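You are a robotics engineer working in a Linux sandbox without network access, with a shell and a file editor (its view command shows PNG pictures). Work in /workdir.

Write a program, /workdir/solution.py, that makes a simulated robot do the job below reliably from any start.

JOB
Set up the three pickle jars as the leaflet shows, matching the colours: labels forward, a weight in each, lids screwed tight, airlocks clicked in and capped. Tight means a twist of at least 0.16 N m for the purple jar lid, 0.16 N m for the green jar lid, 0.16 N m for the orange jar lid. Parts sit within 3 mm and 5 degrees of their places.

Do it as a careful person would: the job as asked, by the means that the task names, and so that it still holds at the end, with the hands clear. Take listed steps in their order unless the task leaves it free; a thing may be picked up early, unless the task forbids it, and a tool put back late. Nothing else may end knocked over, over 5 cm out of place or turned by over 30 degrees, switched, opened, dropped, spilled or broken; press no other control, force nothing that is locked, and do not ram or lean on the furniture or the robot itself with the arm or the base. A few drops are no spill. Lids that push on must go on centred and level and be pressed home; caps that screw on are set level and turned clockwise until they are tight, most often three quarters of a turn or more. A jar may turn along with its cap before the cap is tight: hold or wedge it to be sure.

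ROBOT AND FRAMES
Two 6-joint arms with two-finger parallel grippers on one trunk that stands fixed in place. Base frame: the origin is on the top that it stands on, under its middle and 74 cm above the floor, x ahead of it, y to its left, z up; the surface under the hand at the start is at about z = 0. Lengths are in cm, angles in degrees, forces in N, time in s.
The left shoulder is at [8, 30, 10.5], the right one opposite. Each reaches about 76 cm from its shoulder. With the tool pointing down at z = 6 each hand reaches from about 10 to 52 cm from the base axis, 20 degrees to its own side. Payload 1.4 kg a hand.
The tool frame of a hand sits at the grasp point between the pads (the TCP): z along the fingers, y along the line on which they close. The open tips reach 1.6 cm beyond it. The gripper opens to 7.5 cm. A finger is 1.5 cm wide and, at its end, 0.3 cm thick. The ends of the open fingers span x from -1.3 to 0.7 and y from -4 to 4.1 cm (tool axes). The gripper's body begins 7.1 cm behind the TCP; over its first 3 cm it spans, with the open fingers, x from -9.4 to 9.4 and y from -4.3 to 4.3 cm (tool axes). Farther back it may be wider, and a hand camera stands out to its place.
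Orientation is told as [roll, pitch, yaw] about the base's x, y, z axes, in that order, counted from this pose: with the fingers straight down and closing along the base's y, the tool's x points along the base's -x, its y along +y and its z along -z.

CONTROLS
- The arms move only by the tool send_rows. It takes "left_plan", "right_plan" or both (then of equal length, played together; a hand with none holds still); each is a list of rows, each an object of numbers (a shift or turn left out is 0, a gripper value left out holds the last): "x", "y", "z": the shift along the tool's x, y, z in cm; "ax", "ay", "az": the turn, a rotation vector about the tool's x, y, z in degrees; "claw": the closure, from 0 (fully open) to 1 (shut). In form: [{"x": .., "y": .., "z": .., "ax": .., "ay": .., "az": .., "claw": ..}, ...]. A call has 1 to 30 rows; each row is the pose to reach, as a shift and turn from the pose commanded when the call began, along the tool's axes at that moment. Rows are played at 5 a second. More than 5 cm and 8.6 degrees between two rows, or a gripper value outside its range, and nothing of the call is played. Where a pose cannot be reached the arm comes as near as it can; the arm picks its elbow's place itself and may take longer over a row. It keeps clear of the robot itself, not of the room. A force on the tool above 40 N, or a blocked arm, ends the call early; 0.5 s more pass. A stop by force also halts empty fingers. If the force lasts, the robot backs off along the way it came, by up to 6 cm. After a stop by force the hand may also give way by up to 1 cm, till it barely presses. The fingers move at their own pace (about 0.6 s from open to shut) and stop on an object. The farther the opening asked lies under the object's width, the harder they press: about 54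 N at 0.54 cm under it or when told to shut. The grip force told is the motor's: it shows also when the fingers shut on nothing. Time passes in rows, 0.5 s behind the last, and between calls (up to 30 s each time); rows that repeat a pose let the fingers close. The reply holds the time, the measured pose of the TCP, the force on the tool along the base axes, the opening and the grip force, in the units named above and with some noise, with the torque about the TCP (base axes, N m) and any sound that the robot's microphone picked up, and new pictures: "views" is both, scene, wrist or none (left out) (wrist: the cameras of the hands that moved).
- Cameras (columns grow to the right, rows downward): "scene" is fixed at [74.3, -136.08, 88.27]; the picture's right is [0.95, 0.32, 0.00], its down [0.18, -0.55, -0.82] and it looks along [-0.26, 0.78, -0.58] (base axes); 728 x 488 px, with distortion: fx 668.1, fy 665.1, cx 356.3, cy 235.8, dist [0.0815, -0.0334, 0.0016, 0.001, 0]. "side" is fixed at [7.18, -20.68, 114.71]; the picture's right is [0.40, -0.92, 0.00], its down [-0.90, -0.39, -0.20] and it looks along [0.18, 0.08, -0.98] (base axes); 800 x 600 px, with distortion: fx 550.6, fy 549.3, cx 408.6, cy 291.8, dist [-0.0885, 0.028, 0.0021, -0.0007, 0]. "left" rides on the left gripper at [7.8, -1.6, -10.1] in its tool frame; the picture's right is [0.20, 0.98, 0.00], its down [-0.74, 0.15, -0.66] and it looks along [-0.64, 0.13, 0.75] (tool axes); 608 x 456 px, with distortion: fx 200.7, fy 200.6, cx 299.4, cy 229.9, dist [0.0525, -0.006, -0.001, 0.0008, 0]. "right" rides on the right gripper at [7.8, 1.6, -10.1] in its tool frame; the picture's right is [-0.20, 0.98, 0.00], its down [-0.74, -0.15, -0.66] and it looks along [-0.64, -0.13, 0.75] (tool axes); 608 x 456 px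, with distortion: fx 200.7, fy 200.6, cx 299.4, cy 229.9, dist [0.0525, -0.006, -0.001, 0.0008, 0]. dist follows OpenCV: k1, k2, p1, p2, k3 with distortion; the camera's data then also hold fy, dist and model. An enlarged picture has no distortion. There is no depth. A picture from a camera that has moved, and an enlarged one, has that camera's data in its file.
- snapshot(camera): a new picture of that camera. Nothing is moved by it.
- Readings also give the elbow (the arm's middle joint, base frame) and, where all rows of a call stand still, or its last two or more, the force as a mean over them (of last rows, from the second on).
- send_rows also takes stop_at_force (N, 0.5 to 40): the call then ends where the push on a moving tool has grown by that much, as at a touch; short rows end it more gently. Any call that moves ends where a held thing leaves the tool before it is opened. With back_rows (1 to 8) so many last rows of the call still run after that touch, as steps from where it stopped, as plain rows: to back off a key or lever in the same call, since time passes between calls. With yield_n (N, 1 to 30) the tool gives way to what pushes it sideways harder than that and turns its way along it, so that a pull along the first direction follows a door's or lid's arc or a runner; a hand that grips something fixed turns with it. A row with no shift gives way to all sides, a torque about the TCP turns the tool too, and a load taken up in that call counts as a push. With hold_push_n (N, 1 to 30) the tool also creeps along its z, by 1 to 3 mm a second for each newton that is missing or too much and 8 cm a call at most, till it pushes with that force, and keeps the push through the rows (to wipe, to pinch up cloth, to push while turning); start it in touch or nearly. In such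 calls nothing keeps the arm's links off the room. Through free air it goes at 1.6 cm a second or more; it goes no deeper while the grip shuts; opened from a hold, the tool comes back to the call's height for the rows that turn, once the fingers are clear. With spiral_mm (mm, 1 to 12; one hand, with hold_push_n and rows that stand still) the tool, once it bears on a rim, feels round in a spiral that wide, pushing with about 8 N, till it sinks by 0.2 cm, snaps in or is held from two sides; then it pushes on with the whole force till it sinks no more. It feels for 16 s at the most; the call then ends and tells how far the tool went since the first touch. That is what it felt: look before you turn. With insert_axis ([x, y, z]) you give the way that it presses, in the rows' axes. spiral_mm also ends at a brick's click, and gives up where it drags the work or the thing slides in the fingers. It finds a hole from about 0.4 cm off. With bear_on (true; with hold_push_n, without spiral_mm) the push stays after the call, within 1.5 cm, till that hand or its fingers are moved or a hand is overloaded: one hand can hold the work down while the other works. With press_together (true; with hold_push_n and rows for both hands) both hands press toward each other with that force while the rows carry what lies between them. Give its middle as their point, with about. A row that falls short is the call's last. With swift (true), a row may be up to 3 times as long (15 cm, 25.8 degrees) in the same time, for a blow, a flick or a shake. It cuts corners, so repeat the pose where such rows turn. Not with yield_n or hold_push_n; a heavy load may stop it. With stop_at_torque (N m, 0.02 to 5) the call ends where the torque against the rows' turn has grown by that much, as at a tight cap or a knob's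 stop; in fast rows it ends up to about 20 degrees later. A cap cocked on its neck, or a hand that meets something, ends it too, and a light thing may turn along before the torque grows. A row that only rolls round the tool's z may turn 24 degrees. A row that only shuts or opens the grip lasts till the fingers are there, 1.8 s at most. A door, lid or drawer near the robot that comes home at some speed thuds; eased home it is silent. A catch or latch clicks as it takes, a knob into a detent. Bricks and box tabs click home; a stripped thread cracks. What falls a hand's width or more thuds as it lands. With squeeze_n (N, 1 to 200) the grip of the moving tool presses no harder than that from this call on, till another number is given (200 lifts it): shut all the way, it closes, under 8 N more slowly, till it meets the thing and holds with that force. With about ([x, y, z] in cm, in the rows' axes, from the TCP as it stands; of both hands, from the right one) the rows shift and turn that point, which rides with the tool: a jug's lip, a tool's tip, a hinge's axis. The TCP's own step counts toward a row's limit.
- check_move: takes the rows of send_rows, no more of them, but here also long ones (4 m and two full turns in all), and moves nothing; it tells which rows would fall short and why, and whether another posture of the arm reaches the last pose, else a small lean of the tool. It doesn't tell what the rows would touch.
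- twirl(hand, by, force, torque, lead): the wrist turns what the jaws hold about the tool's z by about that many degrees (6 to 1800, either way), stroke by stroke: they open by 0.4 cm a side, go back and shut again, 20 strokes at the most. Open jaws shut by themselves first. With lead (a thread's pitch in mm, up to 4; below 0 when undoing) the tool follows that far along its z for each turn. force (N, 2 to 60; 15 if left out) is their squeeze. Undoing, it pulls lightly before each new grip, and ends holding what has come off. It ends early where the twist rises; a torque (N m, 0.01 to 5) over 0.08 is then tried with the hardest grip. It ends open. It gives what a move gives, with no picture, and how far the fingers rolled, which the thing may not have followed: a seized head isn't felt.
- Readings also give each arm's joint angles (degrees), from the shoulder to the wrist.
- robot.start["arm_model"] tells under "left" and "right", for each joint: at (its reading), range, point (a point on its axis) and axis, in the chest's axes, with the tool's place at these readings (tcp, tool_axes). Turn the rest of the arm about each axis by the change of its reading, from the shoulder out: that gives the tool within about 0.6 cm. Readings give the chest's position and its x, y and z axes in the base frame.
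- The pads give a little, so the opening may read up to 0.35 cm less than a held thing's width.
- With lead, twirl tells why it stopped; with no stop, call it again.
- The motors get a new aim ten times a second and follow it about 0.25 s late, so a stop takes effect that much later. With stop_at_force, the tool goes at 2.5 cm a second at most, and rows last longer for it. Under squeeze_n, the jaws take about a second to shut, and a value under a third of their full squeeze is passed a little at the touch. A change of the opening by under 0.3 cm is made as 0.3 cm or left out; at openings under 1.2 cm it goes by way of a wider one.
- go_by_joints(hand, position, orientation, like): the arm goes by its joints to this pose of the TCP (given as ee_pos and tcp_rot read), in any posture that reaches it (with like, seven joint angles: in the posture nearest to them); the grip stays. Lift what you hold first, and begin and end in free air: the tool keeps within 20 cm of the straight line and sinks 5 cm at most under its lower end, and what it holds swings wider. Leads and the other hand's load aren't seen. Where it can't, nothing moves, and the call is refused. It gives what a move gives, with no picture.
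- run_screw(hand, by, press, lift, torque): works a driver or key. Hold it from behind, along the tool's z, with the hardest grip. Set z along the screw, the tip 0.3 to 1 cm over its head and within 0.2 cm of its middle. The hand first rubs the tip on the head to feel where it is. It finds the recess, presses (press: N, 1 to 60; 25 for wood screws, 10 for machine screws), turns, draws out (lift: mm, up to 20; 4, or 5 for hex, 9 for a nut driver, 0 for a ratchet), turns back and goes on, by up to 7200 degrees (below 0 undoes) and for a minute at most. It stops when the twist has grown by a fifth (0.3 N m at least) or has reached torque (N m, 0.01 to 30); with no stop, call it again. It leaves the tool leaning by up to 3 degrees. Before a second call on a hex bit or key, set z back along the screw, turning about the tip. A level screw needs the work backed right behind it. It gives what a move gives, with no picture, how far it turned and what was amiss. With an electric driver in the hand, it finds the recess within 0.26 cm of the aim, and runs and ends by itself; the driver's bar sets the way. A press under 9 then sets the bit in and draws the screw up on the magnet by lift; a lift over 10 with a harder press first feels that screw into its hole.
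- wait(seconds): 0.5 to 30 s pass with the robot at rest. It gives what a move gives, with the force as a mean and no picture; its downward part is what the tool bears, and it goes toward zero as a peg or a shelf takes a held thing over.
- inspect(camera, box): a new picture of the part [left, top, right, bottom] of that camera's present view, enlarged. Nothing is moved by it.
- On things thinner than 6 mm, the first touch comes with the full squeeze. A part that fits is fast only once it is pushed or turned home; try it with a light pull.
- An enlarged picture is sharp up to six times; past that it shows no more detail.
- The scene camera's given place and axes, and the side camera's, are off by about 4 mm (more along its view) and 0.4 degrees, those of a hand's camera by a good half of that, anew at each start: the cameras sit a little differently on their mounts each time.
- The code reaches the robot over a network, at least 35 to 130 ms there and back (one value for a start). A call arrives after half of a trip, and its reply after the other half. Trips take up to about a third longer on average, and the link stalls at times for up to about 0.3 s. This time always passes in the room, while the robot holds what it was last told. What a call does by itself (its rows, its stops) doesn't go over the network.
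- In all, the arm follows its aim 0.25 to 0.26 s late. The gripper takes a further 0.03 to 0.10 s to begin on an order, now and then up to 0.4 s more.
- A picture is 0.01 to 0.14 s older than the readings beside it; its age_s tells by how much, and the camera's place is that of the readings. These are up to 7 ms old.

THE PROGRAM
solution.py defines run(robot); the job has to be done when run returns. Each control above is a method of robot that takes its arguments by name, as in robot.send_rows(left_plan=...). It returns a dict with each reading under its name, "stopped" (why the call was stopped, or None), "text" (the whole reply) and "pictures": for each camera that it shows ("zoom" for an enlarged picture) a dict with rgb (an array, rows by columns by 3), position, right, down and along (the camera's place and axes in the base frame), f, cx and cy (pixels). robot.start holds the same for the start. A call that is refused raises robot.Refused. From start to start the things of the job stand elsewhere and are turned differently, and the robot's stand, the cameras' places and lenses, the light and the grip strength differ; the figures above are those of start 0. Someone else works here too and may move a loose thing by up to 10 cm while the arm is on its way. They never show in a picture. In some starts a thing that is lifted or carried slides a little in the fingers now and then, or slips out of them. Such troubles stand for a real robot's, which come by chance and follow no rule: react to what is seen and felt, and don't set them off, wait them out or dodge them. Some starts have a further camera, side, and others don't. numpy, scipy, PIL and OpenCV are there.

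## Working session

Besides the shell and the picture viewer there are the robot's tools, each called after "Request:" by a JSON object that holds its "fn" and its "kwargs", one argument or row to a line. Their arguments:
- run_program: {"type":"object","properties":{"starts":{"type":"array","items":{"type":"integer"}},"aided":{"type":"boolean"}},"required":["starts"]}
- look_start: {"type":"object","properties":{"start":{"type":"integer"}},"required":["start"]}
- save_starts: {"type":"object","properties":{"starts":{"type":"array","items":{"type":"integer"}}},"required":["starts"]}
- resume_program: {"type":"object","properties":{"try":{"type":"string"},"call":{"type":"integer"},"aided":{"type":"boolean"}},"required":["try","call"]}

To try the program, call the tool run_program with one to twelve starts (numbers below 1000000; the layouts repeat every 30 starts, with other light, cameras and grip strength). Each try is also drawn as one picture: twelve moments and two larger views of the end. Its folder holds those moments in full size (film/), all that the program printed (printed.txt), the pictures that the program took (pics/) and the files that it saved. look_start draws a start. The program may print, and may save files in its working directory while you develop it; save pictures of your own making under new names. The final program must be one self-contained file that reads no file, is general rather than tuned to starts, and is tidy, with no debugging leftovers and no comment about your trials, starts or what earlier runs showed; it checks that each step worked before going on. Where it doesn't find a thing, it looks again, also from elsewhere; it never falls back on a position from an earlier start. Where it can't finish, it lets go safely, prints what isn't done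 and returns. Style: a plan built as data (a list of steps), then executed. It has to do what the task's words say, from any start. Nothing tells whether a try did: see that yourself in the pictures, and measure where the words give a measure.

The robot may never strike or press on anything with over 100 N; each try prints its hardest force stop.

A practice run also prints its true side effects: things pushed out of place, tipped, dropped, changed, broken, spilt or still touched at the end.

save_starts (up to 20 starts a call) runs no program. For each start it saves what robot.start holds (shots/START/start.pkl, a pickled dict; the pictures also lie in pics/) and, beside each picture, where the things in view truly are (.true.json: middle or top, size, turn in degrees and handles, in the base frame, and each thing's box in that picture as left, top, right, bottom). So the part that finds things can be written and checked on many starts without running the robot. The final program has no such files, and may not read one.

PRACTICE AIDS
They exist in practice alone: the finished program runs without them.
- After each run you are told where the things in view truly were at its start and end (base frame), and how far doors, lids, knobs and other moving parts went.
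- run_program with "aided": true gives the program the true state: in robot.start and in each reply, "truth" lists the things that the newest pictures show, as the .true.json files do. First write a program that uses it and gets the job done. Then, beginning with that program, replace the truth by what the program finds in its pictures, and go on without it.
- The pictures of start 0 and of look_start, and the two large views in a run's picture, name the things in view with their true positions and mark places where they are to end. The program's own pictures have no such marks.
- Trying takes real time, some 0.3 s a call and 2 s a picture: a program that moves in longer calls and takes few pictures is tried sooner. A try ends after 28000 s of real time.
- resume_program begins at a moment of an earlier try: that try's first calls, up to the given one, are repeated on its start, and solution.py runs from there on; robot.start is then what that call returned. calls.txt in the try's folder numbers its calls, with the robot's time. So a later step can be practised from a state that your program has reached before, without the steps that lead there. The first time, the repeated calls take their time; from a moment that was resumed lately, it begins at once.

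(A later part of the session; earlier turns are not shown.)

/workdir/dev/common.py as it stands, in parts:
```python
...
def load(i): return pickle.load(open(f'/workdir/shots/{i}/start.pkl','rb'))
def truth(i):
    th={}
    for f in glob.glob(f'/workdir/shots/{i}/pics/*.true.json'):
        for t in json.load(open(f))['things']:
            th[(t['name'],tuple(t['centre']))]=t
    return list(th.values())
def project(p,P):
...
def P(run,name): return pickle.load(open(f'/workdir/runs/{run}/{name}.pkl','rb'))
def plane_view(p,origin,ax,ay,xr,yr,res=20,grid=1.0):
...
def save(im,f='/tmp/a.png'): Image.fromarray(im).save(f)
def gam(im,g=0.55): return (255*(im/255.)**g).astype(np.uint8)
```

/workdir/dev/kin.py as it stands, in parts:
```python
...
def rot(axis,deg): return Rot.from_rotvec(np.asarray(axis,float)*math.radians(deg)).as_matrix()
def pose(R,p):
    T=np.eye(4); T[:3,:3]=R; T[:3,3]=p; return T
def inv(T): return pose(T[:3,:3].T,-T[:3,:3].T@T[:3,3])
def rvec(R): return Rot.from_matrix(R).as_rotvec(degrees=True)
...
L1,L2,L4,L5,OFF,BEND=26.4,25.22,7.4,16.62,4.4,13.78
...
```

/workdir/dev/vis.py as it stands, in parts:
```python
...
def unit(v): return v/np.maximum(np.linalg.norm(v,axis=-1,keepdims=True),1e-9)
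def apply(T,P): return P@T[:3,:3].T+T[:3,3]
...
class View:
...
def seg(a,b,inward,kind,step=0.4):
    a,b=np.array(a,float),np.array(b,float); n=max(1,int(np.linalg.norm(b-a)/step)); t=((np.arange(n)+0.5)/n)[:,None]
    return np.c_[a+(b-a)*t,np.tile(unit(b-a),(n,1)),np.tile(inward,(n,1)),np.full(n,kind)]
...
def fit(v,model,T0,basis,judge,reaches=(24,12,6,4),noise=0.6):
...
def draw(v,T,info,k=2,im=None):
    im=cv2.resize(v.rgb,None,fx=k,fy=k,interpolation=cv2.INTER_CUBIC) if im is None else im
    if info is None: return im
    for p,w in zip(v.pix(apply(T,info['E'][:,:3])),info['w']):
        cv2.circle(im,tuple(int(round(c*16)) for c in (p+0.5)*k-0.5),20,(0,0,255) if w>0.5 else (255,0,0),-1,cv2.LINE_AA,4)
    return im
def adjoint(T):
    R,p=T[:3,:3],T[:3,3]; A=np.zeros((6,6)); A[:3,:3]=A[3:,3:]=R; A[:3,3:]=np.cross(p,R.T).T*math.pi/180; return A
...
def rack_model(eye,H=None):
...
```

Request:
{"fn": "run_program", "kwargs": {
  "starts": [0,18],
  "aided": true
}}

```text
start 0: the program ran to its end; ended at 24 s after 21 calls; force stops 0; side effects: none; picture: runs/006_start0/film.png
truly, at the start (base frame, cm): jar of cabbage middle [8.0, 10.7, 4.7], turned 140.0 degrees; pickle weight middle [53.6, -46.8, 1.2], turned 169.0 degrees; airlock cap middle [63.4, -26.2, 0.8], turned 118.0 degrees; jar of beans middle [15.3, -13.6, 4.7], turned 51.0 degrees; pickle weight middle [38.0, -55.8, 1.2], turned -143.0 degrees; airlock cap middle [41.7, -39.0, 0.8], turned -31.0 degrees; jar of carrots middle [27.1, -27.2, 4.7], turned -179.0 degrees; pickle weight middle [63.5, -63.9, 1.2], turned 16.0 degrees; airlock cap middle [32.8, -49.0, 0.8], turned 42.0 degrees; purple jar lid middle [39.6, -5.2, 1.2], turned -95.0 degrees; purple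 airlock middle [70.7, -60.4, 1.5], turned -75.0 degrees; green jar lid middle [7.3, -6.1, 1.2], turned -118.0 degrees; green airlock middle [53.1, -20.4, 1.5], turned -85.0 degrees; orange jar lid middle [26.4, -3.7, 1.2], turned -146.0 degrees; orange airlock middle [76.5, -48.5, 1.5], turned -142.0 degrees; leaflet middle [67.4, -5.4, 13.3], turned -55.0 degrees
truly, at the end (base frame, cm): jar of cabbage middle [8.0, 10.7, 4.7], turned 140.0 degrees; pickle weight middle [53.6, -46.8, 1.2], turned 169.0 degrees; airlock cap middle [63.4, -26.2, 0.8], turned 118.0 degrees; jar of beans middle [15.3, -13.6, 4.7], turned 51.0 degrees; pickle weight middle [38.0, -55.8, 1.2], turned -143.0 degrees; airlock cap middle [41.7, -39.0, 0.8], turned -31.0 degrees; jar of carrots middle [27.1, -27.2, 4.7], turned -179.0 degrees; pickle weight middle [63.5, -63.9, 1.2], turned 16.0 degrees; airlock cap middle [32.8, -49.0, 0.8], turned 42.0 degrees; purple jar lid middle [39.6, -5.2, 1.2], turned -95.0 degrees; purple airlock middle [70.7, -60.4, 1.5], turned -75.0 degrees; green jar lid middle [7.3, -6.1, 1.2], turned -118.0 degrees; green airlock middle [53.1, -20.4, 1.5], turned -85.0 degrees; orange jar lid middle [26.4, -3.7, 1.2], turned -146.0 degrees; orange airlock middle [76.5, -48.5, 1.5], turned -142.0 degrees; airlock stand middle [65.8, -41.0, 0.9], turned -45.0 degrees

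start 18: the program ran to its end; ended at 8 s after 18 calls; force stops 0; side effects: none; picture: runs/006_start18/film.png
truly, at the start (base frame, cm): jar of cabbage middle [37.7, -2.5, 4.7], turned -175.0 degrees; pickle weight middle [30.8, -36.5, 1.2], turned -98.0 degrees; airlock cap middle [44.0, -11.1, 0.8], turned 169.0 degrees; jar of beans middle [21.2, -7.8, 4.7], turned -62.0 degrees; pickle weight middle [34.5, -51.5, 1.2], turned -40.0 degrees; airlock cap middle [53.8, -18.2, 0.8], turned 159.0 degrees; jar of carrots middle [22.0, -31.7, 4.7], turned 160.0 degrees; pickle weight middle [40.6, -38.3, 1.2], turned 50.0 degrees; airlock cap middle [64.8, -61.4, 0.8], turned 104.0 degrees; purple jar lid middle [26.5, 8.8, 1.2], turned 133.0 degrees; purple airlock middle [70.2, -31.5, 1.5], turned -108.0 degrees; green jar lid middle [19.4, 18.8, 1.2], turned 140.0 degrees; green airlock middle [53.5, -63.1, 1.5], turned 20.0 degrees; orange jar lid middle [9.9, -5.0, 1.2], turned 87.0 degrees; orange airlock middle [46.3, -45.1, 1.5], turned 153.0 degrees; airlock stand middle [65.8, -41.0, 0.9], turned -45.0 degrees
truly, at the end (base frame, cm): jar of cabbage middle [37.7, -2.5, 4.7], turned -175.0 degrees; pickle weight middle [30.8, -36.5, 1.2], turned -98.0 degrees; airlock cap middle [44.0, -11.1, 0.8], turned 169.0 degrees; jar of beans middle [21.2, -7.8, 4.7], turned -62.0 degrees; pickle weight middle [34.5, -51.5, 1.2], turned -40.0 degrees; airlock cap middle [53.8, -18.2, 0.8], turned 159.0 degrees; jar of carrots middle [22.0, -31.7, 4.7], turned 160.0 degrees; pickle weight middle [40.6, -38.3, 1.2], turned 50.0 degrees; airlock cap middle [64.8, -61.4, 0.8], turned 104.0 degrees; purple jar lid middle [26.5, 8.8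, 1.2], turned 133.0 degrees; purple airlock middle [70.2, -31.5, 1.5], turned -108.0 degrees; green jar lid middle [19.4, 18.8, 1.2], turned 140.0 degrees; green airlock middle [53.5, -63.1, 1.5], turned 20.0 degrees; orange jar lid middle [9.9, -5.0, 1.2], turned 87.0 degrees; orange airlock middle [46.3, -45.1, 1.5], turned 153.0 degrees; leaflet middle [55.7, 1.5, 13.3], turned -45.0 degrees
```

```bash
cd /workdir; ls runs/006_start18/*.png | xargs -n1 basename | tr '\n' ' '; cat > /tmp/k.py <<'E'
import sys; sys.path.insert(0,'/workdir/dev')
from common import *; from kin import *
o=[]
for n,a in (('grip0',1),('grip1',0),('grip2',1)):
    p=P('006_start0',n); T=p['T']; p['rgb']=gam(p['rgb'])
    o.append(plane_view(p,T[:3,3],T[:3,a],-T[:3,2],(-11,11) if a==0 else (-9,9),(-3,26),32))
save(np.hstack(o))
E
python3 /tmp/k.py
```

```text
airlock_cap_2.png airlock_cap_5.png airlock_cap_8.png film.png green_airlock_12.png green_jar_lid_11.png jar_of_beans_3.png jar_of_cabbage_0.png jar_of_carrots_6.png orange_airlock_14.png orange_jar_lid_13.png pickle_weight_1.png pickle_weight_4.png pickle_weight_7.png purple_airlock_10.png purple_jar_lid_9.png rack.png stand.png 
```

View /tmp/a.png

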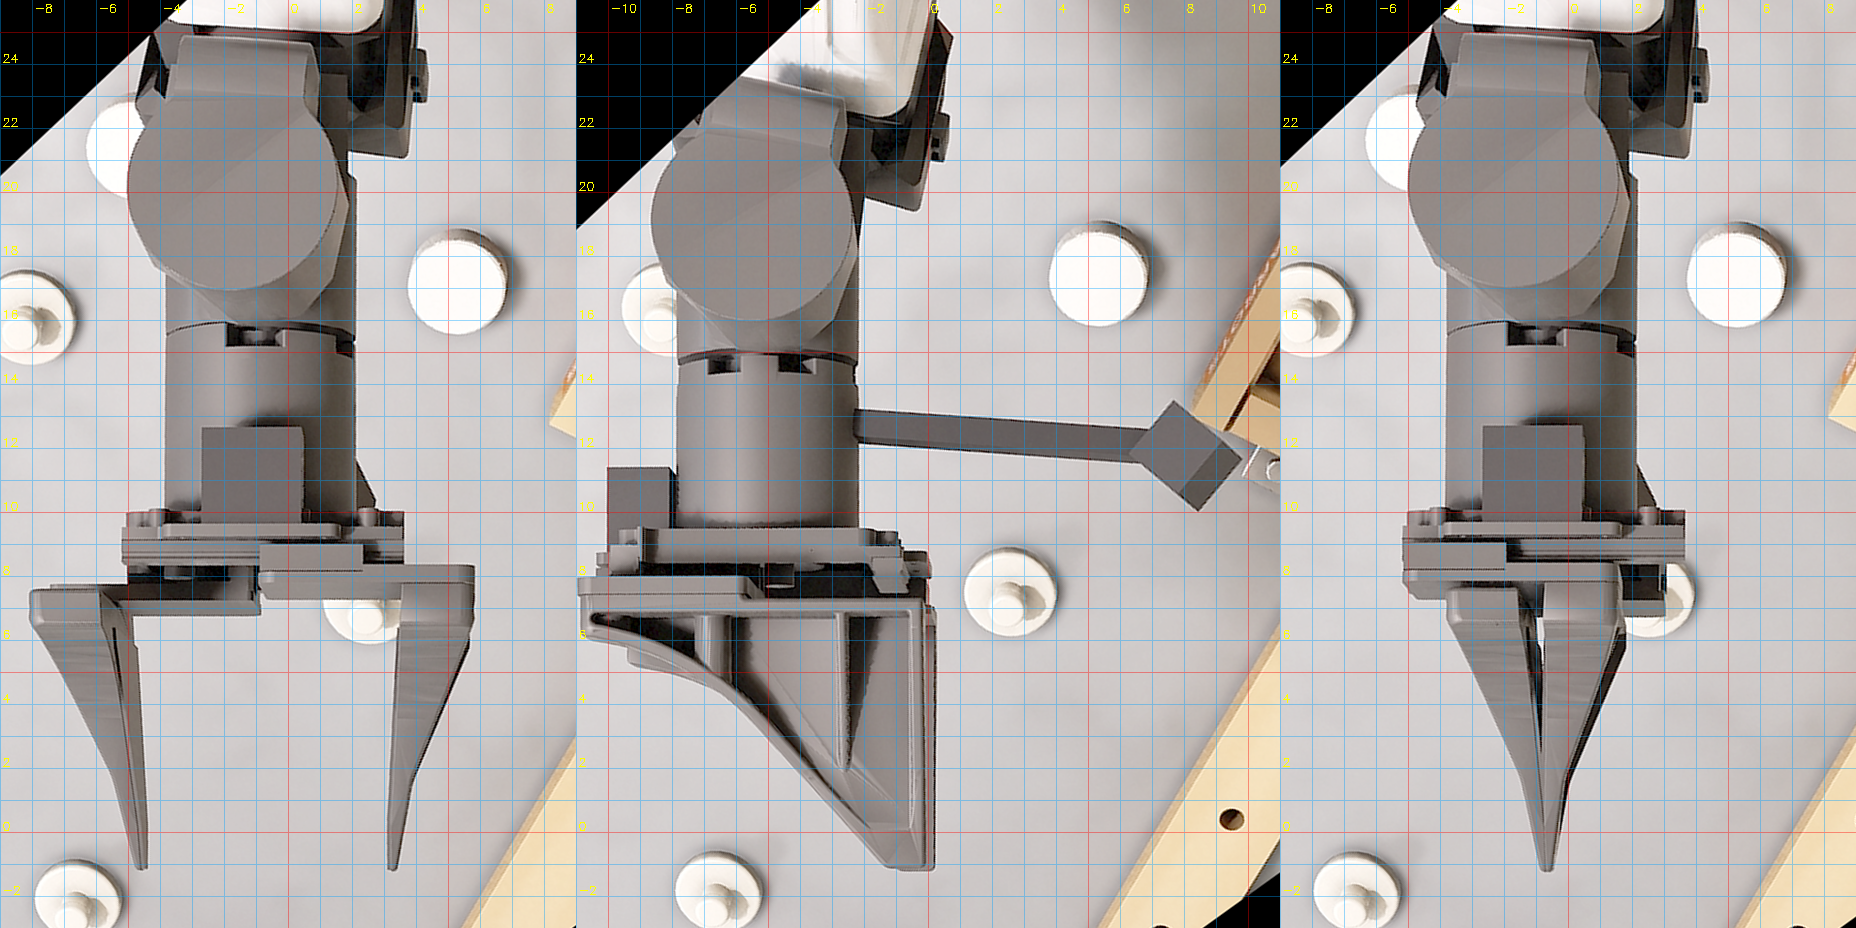

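```bash
cd /workdir
cat > /tmp/k.py <<'E'
import sys; sys.path.insert(0,'/workdir/dev')
from common import *; from kin import *
tr=truth(18)
def prof(n,c,xr,yr,res):
    p=P('006_start18',n); c=np.array([c[0],c[1],0.]); d=c-p['position']; d[2]=0; d/=np.linalg.norm(d)
    p['rgb']=gam(p['rgb'],0.7)
    return plane_view(p,c,np.cross(d,Z),Z,xr,yr,res,0.5)
a=np.hstack([prof('pickle_weight_4',[34.5,-51.5],(-4,3.5),(-1.5,4),80),prof('airlock_cap_8',[64.8,-61.4],(-4,3.5),(-1.5,4),80),prof('green_jar_lid_11',[19.4,18.8],(-4,3.5),(-1.5,4),80)])
b=np.hstack([prof('jar_of_carrots_6',[22,-31.7],(-5,5),(-1,11),60),prof('jar_of_cabbage_0',[37.7,-2.5],(-5,5),(-1,11),60),prof('jar_of_beans_3',[21.2,-7.8],(-5,5),(-1,11),60)])
save(np.vstack([a,b]))
E
python3 /tmp/k.py
```

```text
(no output)
```

View /tmp/a.png

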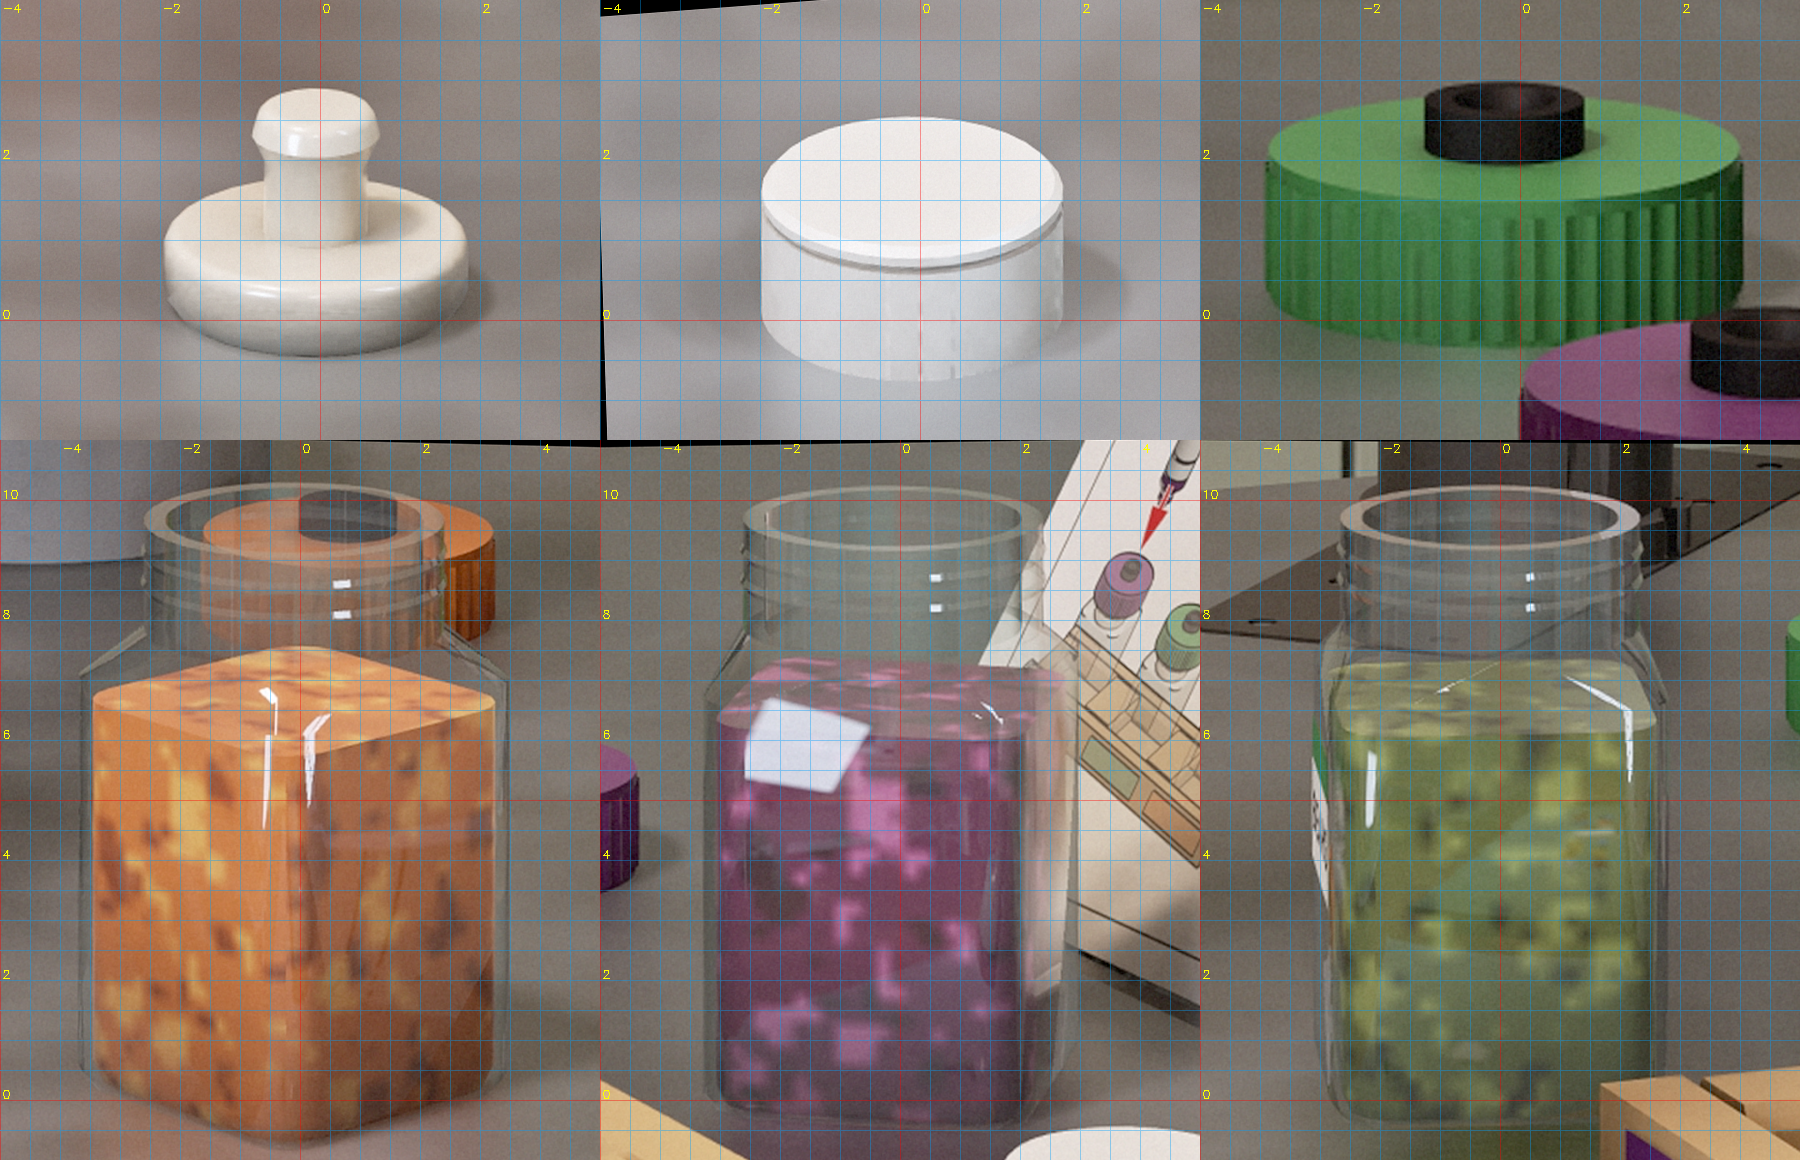

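```bash
cd /workdir; cat > /tmp/k.py <<'E'
import sys; sys.path.insert(0,'/workdir/dev')
from common import *; from kin import *
o=[]
for run in ('005_start0','005_start30'):
    p=P(run,'air_side'); c=np.array([76.5,-48.5,1.5]); a=rot(Z,-142-90)@X
    d=c-p['position']; d/=np.linalg.norm(d); b=np.cross(d,a); b/=np.linalg.norm(b)
    o.append(plane_view(p,c,a,b,(-4.5,4.5),(-2.5,2.5),100,0.5))
a=np.hstack(o)
b=np.hstack([cv2.resize(P('006_start18',n)['rgb'],(900,675)) for n in('rack','stand')])
save(np.vstack([a,b]))
print([t for t in truth(19)+truth(25)+truth(16)+truth(7) if 'airlock' in t['name'] and 'cap' not in t['name'] and (t['tilt']!=90)])
E
python3 /tmp/k.py
```

```text
[{'name': 'orange airlock', 'centre': [40.8, -15.9, 4.2], 'size': [3.0, 3.0, 6.7], 'yaw': -24.0, 'tilt': 0, 'foot_top_z': [0.8, 7.5]}, {'name': 'green airlock', 'centre': [48.2, -21.6, 4.2], 'size': [3.0, 3.0, 6.7], 'yaw': 9.0, 'tilt': 0, 'foot_top_z': [0.8, 7.5]}, {'name': 'airlock stand', 'centre': [65.8, -33.9, 0.9], 'size': [19.0, 4.4, 1.8], 'yaw': -45.0, 'tilt': 0, 'foot_top_z': [0.0, 1.8]}, {'name': 'orange airlock', 'centre': [58.0, -39.7, 1.9], 'size': [3.0, 3.0, 6.7], 'yaw': -130.0, 'tilt': 98, 'foot_top_z': [0.0, 3.8]}, {'name': 'airlock stand', 'centre': [35.8, -58.2, 0.9], 'size': [19.0, 4.4, 1.8], 'yaw': -93.0, 'tilt': 0, 'foot_top_z': [0.0, 1.8]}]
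```

View /tmp/a.png

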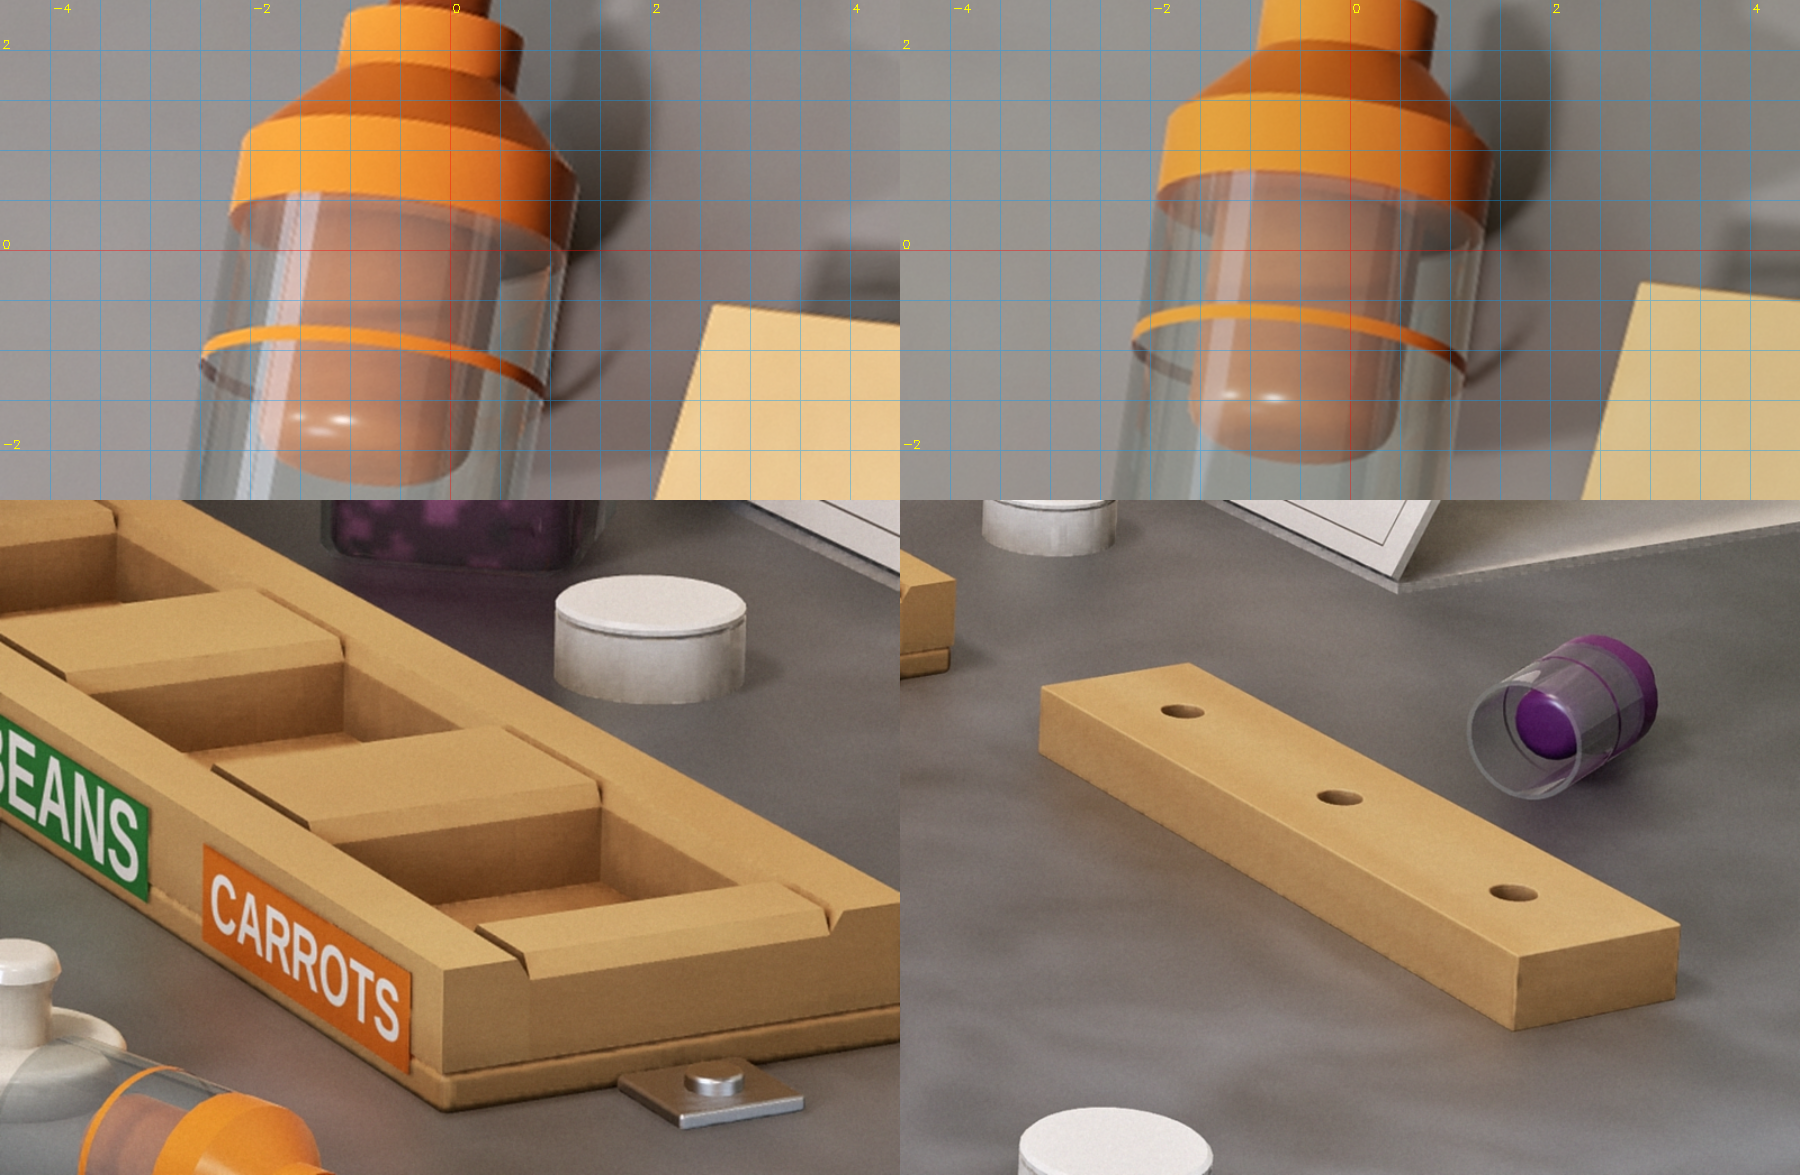

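```bash
cd /workdir; cat > /tmp/k.py <<'E'
import sys; sys.path.insert(0,'/workdir/dev')
from common import *; from kin import *
o=[]
for run,n,c,yaw in (('005_start0','air_scene',[76.5,-48.5,1.5],-142),('005_start0','air_w',[53.1,-20.4,1.5],-85)):
    p=P(run,n); c=np.array(c); a=rot(Z,yaw)@X
    d=c-p['position']; d/=np.linalg.norm(d); b=np.cross(d,a); b/=np.linalg.norm(b)
    o.append(plane_view(p,c,a,b,(-4.5,4.5),(-2.5,2.5),100,0.5))
a=np.hstack(o)
b=[]
for i,c in ((19,[40.8,-15.9,4]),(25,[48.2,-21.6,4])):
    for cam in('scene','side'):
        p=load(i)['pictures'][cam]; u,v=project(p,np.array(c)).astype(int)
        b.append(cv2.resize(p['rgb'][v-40:v+40,u-45:u+45],(450,400),interpolation=cv2.INTER_CUBIC))
save(np.vstack([a,np.hstack(b)]))
E
python3 /tmp/k.py
```

```text
(no output)
```

View /tmp/a.png

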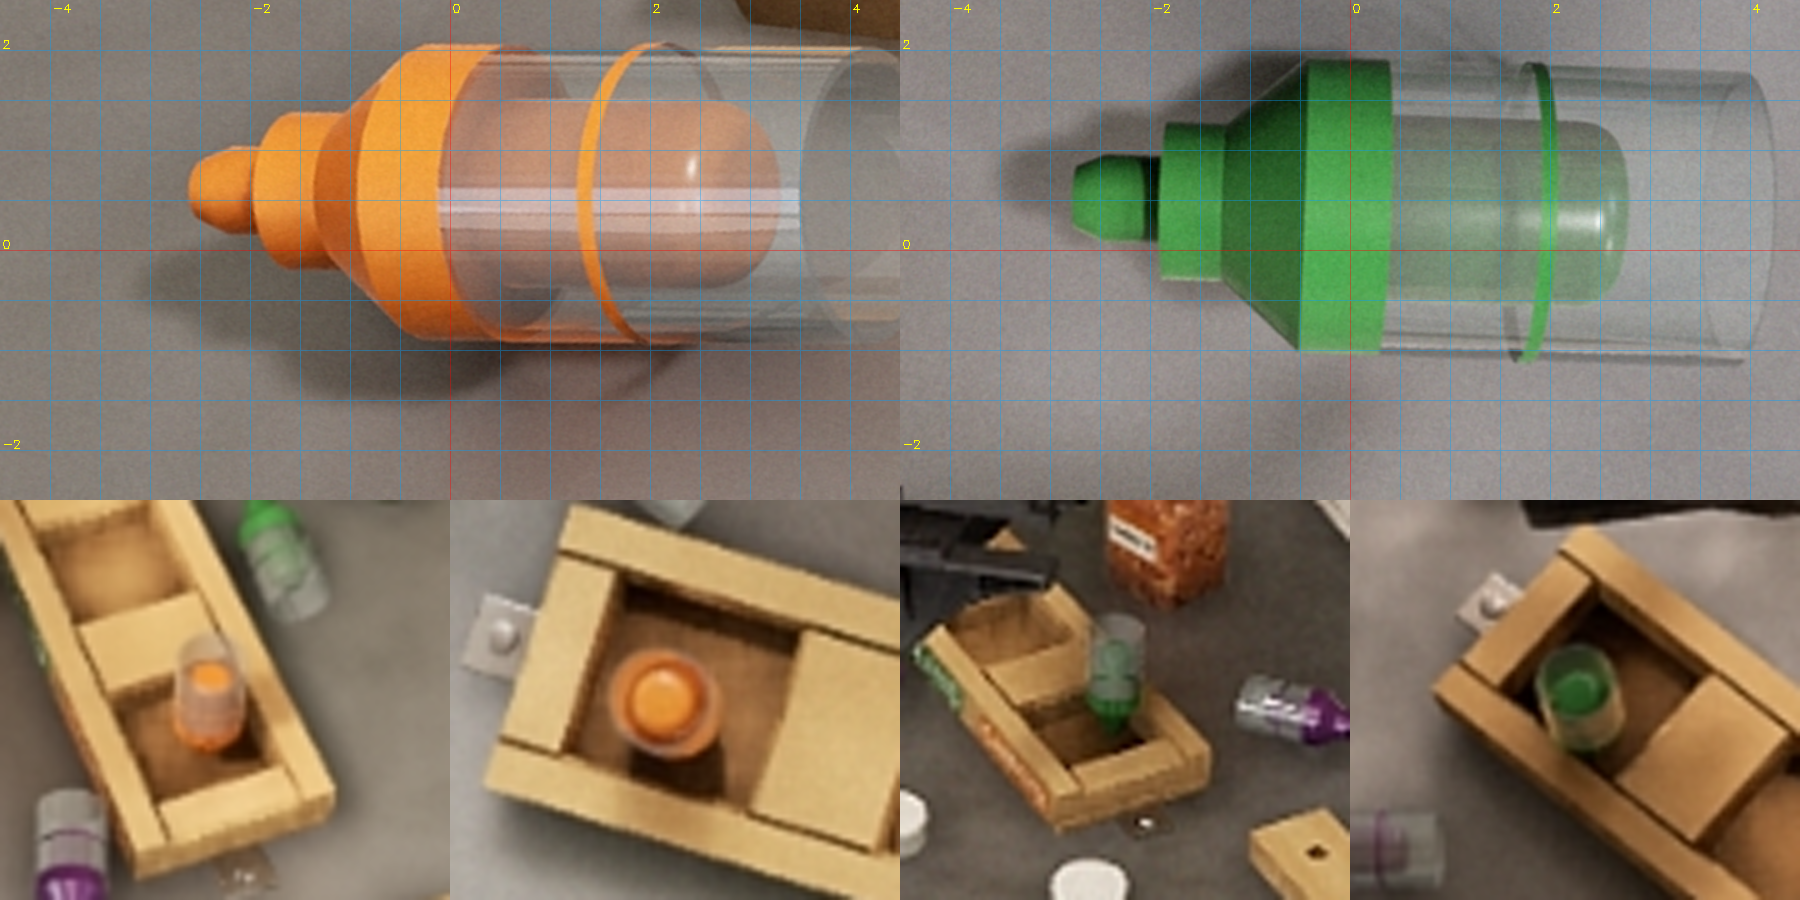

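```bash
cd /workdir
cat >> dev/vis.py <<'E'

class Lathe:
    def __init__(s,profile):
        a=np.array([p[:2] for p in profile],float); s.r0,s.z0=a[:-1].T; s.r1,s.z1=a[1:].T
        s.mat=np.array([p[2] for p in profile[:-1]]); s.pts=a
    def hit(s,eye,D):
        dz=np.where(np.abs(s.z1-s.z0)<1e-6,1e-4,s.z1-s.z0); k=(s.r1-s.r0)/dz; e=s.r0+k*(eye[2]-s.z0)
        Dz=D[:,2:3]; A=(D[:,:1]**2+D[:,1:2]**2)-(k*Dz)**2; B=D[:,:2]@eye[:2]; B=B[:,None]-e*k*Dz; C=eye[0]**2+eye[1]**2-e*e
        disc=B*B-A*C; root=np.sqrt(np.maximum(disc,0)); A=np.where(np.abs(A)<1e-12,1e-12,A)
        best=np.full(A.shape,np.inf)
        for t in ((-B-root)/A,(-B+root)/A):
            u=(eye[2]+t*Dz-s.z0)/dz
            best=np.where((disc>=0)&(t>0)&(u>=0)&(u<=1)&(t<best),t,best)
        i=best.argmin(1); t=best[np.arange(len(D)),i]
        return t,np.where(np.isfinite(t),s.mat[i],0)
    def lines(s,eye,step=0.2):
        out=[]
        for r,z in s.pts:
            if r>0:
                a=np.linspace(0,2*np.pi,max(12,int(2*np.pi*r/step)),endpoint=False); c,n=np.cos(a),np.sin(a)
                out.append(np.c_[r*c,r*n,0*a+z,-n,c,0*a])
        rho,phi=math.hypot(eye[0],eye[1]),math.atan2(eye[1],eye[0])
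        for r0,z0,r1,z1 in zip(s.r0,s.z0,s.r1,s.z1):
            if abs(z1-z0)<0.15: continue
            c=(r0+(r1-r0)/(z1-z0)*(eye[2]-z0))/max(rho,1e-6)
            if abs(c)<1:
                for a in (phi+math.acos(c),phi-math.acos(c)):
                    u=np.array([math.cos(a),math.sin(a),0]); out.append(seg(u*r0+Z*z0,u*r1+Z*z1,Z,0,step)[:,:6])
        return np.vstack(out)
def outline(shape,eye,step=0.2,eps=0.02):
    L=shape.lines(eye,step); Pn=L[:,:3]; d=np.linalg.norm(Pn-eye,axis=1); m=unit(np.cross(Pn-eye,L[:,3:6]))
    ta,ma=shape.hit(eye,unit(Pn+eps*m-eye)); tb,mb=shape.hit(eye,unit(Pn-eps*m-eye))
    ok=(ma!=mb)&(np.abs(np.minimum(ta,tb)-d)<0.35)
    flip=mb>ma
    return np.c_[L,np.where(flip[:,None],-m,m),10*np.maximum(ma,mb)+np.minimum(ma,mb)][ok]
SIDE,TOP,DARK=1,2,3
LID=Lathe([(0,0,SIDE),(2.93,0,SIDE),(2.93,1.6,SIDE),(2.9,1.8,TOP),(1.0,1.8,DARK),(1.0,2.4,DARK),(0,2.4,0)])
CAP=Lathe([(0,0,SIDE),(1.88,0,SIDE),(1.88,1.52,TOP),(1.81,1.6,TOP),(0,1.6,0)])
def ramp(x,a,b): return np.clip((x-a)/(b-a),0,1)
def paint(c,colour):
    r,g,b=np.moveaxis(c,-1,0); top=c.max(-1)+12
    if colour=='purple': return ramp((np.minimum(r,b)-g)/top,0.04,0.3)
    if colour=='green': return ramp((g-np.maximum(r,b))/top,0.04,0.3)
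    return ramp((r-g)/top,0.2,0.38)*ramp((g-b)/top,0.05,0.2)
def lid_judge(colour):
    def judge(inn,out,g,kind):
        a,b=paint(inn,colour),paint(out,colour); li,lo=inn.sum(-1)+20,out.sum(-1)+20
        s=np.where(kind%10==0,ramp(a-b,0.15,0.6)*np.where(kind==10,0.5,1),np.where(kind==21,0.5*a*b*ramp(li/lo,1.05,1.3),b*ramp(lo/li,1.15,1.6)*ramp(b-a,0,0.3)))
        return s*ramp(g,2,15)
    return judge
def cap_judge(inn,out,g,kind):
    li,lo=inn.sum(-1)+20,out.sum(-1)+20; grey=ramp(np.ptp(inn,axis=-1)/li,0.1,0.05)
    return np.where(kind==20,ramp(li/lo,1.03,1.2),0)*grey*ramp(g,2,15)
E
cat > /tmp/ba.py <<'E'
import sys; sys.path.insert(0,'/workdir/dev')
from common import *; from vis import *
import vis
from scipy.optimize import least_squares
np.set_printoptions(precision=2,suppress=True,linewidth=200)
run=sys.argv[1]
T0=pose(rot(Z,-45),[40.6,-23.7,0])
tr=truth(0)
objs=[('rack',T0,None,rack_judge)]
for t in tr:
    if 'lid' in t['name']: objs.append((t['name'],pose(np.eye(3),[*t['centre'][:2],0]),LID,lid_judge(t['name'].split()[0])))
    if 'cap' in t['name']: objs.append((t['name'],pose(np.eye(3),[*t['centre'][:2],0]),CAP,cap_judge))
def model(eye):
    out=[]
    for i,(n,T,sh,j) in enumerate(objs):
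        e=apply(inv(T),eye)
        E=rack_model(e,2.5) if sh is None else outline(sh,e,0.3)
        if sh is not None and (np.linalg.norm(e)>45): continue
        E=np.c_[apply(T,E[:,:3]),E[:,3:6]@T[:3,:3].T,E[:,6:9]@T[:3,:3].T,E[:,9]+100*i]; out.append(E)
    return np.vstack(out)
def judge(inn,out,g,kind):
    s=0
    for i,o in enumerate(objs): s=s+(kind//100==i)*o[3](inn,out,g,kind%100)
    return s
obs=[];ims=[]
for n in [f'r{k:02d}' for k in range(29)]+['lid_w_full','jar_w_full','cap_w_full','air_w_full']:
    p=P(run,n); v=View(p)
    B=adjoint(p['T'])@np.diag([0.7,0.7,0.7,3,3,3])
    T,q,info=fit(v,model,np.eye(4),B,judge,(24,24,12,6,4))
    D=inv(p['T'])@inv(T)@p['T']
    print(n,p['q'],D[:3,3],rvec(D[:3,:3]),round(q,2),np.sqrt(np.diag(info['cov']))*[0.7,0.7,0.7,3,3,3])
    v.img=None
    obs.append((p['q'],p['T'],v,info,D))
    if n in ('r00','r09','r18','r26'): ims.append(draw(v,T,info,1.5))
save(np.vstack([np.hstack(ims[:2]),np.hstack(ims[2:])]))
pickle.dump((obs,[o[:2] for o in objs]),open(f'/tmp/obs_{run}.pkl','wb'))
E
python3 /tmp/ba.py 005_start30 >/tmp/o30.txt; python3 /tmp/ba.py 005_start0
```

```text
r00 [27.5 17.6 80.3 82.  -0.2  0.1] [ 0.02  0.66 -0.24] [ 0.52 -2.63  2.25] 0.6 [0.06 0.05 0.03 0.11 0.23 0.06]
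r01 [ 34.   12.6  87.3  80.4  -0.2 -53.1] [-0.26  1.03 -0.69] [2.49 0.02 3.16] 0.62 [0.04 0.04 0.03 0.09 0.17 0.04]
r02 [20.4 12.5 87.4 80.3 -0.1 52.8] [ 0.04  0.4  -0.35] [-1.29 -1.99  2.  ] 0.64 [0.07 0.09 0.07 0.35 0.29 0.1 ]
r03 [19.1  5.6 95.3 79.3 -0.1 96.4] [-0.06  0.37 -0.42] [-1.76 -0.31  2.01] 0.45 [0.04 0.04 0.03 0.12 0.15 0.04]
r04 [ 27.4  -6.5 108.3  53.4   0.1   0.1] [-0.1   0.24 -0.84] [-0.22 -1.56  1.97] 0.69 [0.04 0.05 0.03 0.14 0.18 0.05]
r05 [ 23.8  -3.9 105.5  58.1 -14.9 -35.6] [ 0.1   0.53 -0.49] [ 1.14 -2.04  1.56] 0.69 [0.05 0.04 0.04 0.11 0.19 0.05]
r06 [ 30.6  -3.8 105.2  58.4  14.6  35.2] [-0.13  0.18 -0.8 ] [-1.44 -1.27  2.26] 0.65 [0.06 0.03 0.03 0.08 0.22 0.05]
r07 [27.3 16.8 81.6 81.2  0.2  0.2] [ 0.03  0.69 -0.26] [ 0.51 -2.67  2.21] 0.6 [0.06 0.05 0.03 0.11 0.23 0.06]
r08 [11.6 26.2 68.4 84.4  0.1  0.2] [-0.1  -0.09 -0.38] [-0.72 -2.1   2.07] 0.64 [0.05 0.04 0.03 0.11 0.18 0.06]
r09 [ 17.5  23.   73.5  83.9   0.1 -53.9] [ 0.02  0.23 -0.53] [ 1.11 -0.78  2.37] 0.61 [0.05 0.04 0.03 0.11 0.2  0.05]
r10 [ 5.7 22.7 73.8 83.5  0.1 53.8] [-0.61  0.32 -0.3 ] [-1.76 -1.17  2.08] 0.45 [0.08 0.04 0.07 0.15 0.25 0.12]
r11 [ 4.4 14.8 84.2 81.1  0.1 97.6] [-0.18 -0.32  0.1 ] [-3.73 -1.16  1.18] 0.42 [0.06 0.08 0.04 0.15 0.17 0.06]
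r12 [11.4  3.1 98.7 53.8 -0.1  0.3] [-0.06 -0.09 -0.65] [-0.61 -1.96  2.21] 0.64 [0.04 0.06 0.02 0.14 0.16 0.05]
r13 [  8.6   5.7  95.6  58.3 -14.7 -35.2] [-0.04  0.36 -0.73] [ 0.88 -1.47  1.69] 0.7 [0.04 0.05 0.03 0.1  0.16 0.04]
r14 [14.6  5.3 95.9 58.5 14.6 35. ] [-0.46  0.06 -0.38] [-1.28 -1.28  2.83] 0.54 [0.07 0.03 0.06 0.13 0.21 0.08]
r15 [11.6 26.5 67.8 84.5  0.2  0.3] [-0.11  0.1  -0.38] [-0.62 -2.18  1.87] 0.65 [0.05 0.04 0.02 0.12 0.18 0.06]
r16 [-0.2 35.7 53.6 82.9  0.1  0.1] [-0.14 -0.26 -0.45] [-2.11 -1.78  1.84] 0.54 [0.06 0.14 0.04 0.56 0.22 0.11]
r17 [  5.   34.2  56.6  84.3   0.2 -54.6] [ 0.24  0.18 -0.75] [ 1.47 -1.25  2.39] 0.67 [0.04 0.04 0.05 0.11 0.17 0.05]
r18 [-5.2 33.9 56.8 84.2 -0.4 54.4] [-0.13  0.2  -0.46] [-2.1  -1.45  1.82] 0.49 [0.1  0.05 0.04 0.13 0.35 0.1 ]
r19 [-6.3 28.3 66.3 83.8 -0.2 98.4] [ 0.69 -0.16 -1.99] [-3.09 -5.55 -0.55] 0.28 [0.06 0.11 0.07 0.32 0.2  0.09]
r20 [ 0.  17.4 82.1 55.8  0.   0.2] [-0.28 -0.79 -0.4 ] [-3.04 -1.71  2.69] 0.56 [0.05 0.09 0.04 0.4  0.21 0.1 ]
r21 [ -2.6  19.5  78.4  61.5 -14.6 -34.4] [-0.04 -0.25 -0.58] [-0.21 -2.02  1.48] 0.73 [0.04 0.05 0.04 0.13 0.19 0.04]
r22 [ 2.6 19.8 78.3 61.6 14.8 34.4] [-0.08  0.14 -0.55] [-1.37 -1.98  2.51] 0.45 [0.12 0.04 0.04 0.15 0.42 0.1 ]
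r23 [ 0.  35.9 52.8 83.1  0.3  0.4] [-0.13 -0.09 -0.41] [-1.46 -1.91  1.91] 0.54 [0.07 0.15 0.04 0.59 0.25 0.11]
r24 [11.3 27.1 83.9 69.2  0.  -0.2] [-0.09  0.26 -0.27] [-0.17 -2.37  2.13] 0.55 [0.03 0.02 0.02 0.07 0.17 0.06]
r25 [ 17.5  22.8  89.6  67.8  -0.1 -53.8] [ 0.26  0.07 -0.37] [ 1.07 -1.46  2.21] 0.47 [0.02 0.03 0.02 0.08 0.15 0.05]
r26 [ 5.9 22.8 89.5 67.8  0.  53.8] [-0.23  0.7  -1.04] [ 2.92 -1.39 -3.34] 0.16 [0.09 0.03 0.06 0.23 0.26 0.16]
r27 [ 4.3 15.9 98.8 65.7  0.  97.4] [-0.65  0.66 -0.34] [-2.22  0.87  2.13] 0.45 [0.03 0.04 0.02 0.19 0.13 0.08]
r28 [11.6 27.  83.4 69.5 -0.1  0.4] [-0.13  0.15 -0.27] [-0.2  -2.42  2.38] 0.57 [0.03 0.02 0.02 0.07 0.17 0.06]
lid_w_full [52.3 22.5 85.5 71.7 -0.1  0.1] [-0.38  0.89 -0.01] [ 1.32 -0.44  2.55] 0.63 [0.04 0.04 0.06 0.24 0.25 0.11]
jar_w_full [  7.1  -3.6 102.3  81.3   0.    0. ] [-0.06  0.29 -0.23] [-0.24 -2.26  2.12] 0.58 [0.05 0.07 0.03 0.11 0.13 0.09]
cap_w_full [-13.9  32.   77.8  69.9  -0.1   0.2] [-0.18  0.06 -0.29] [-0.17 -2.5   2.22] 0.43 [0.03 0.03 0.02 0.14 0.19 0.1 ]
air_w_full [11.6 55.8 31.2 82.6 -0.1  0. ] [-0.16  0.16 -0.65] [-1.43 -1.63  1.04] 0.45 [0.08 0.09 0.24 1.02 0.51 0.27]
```

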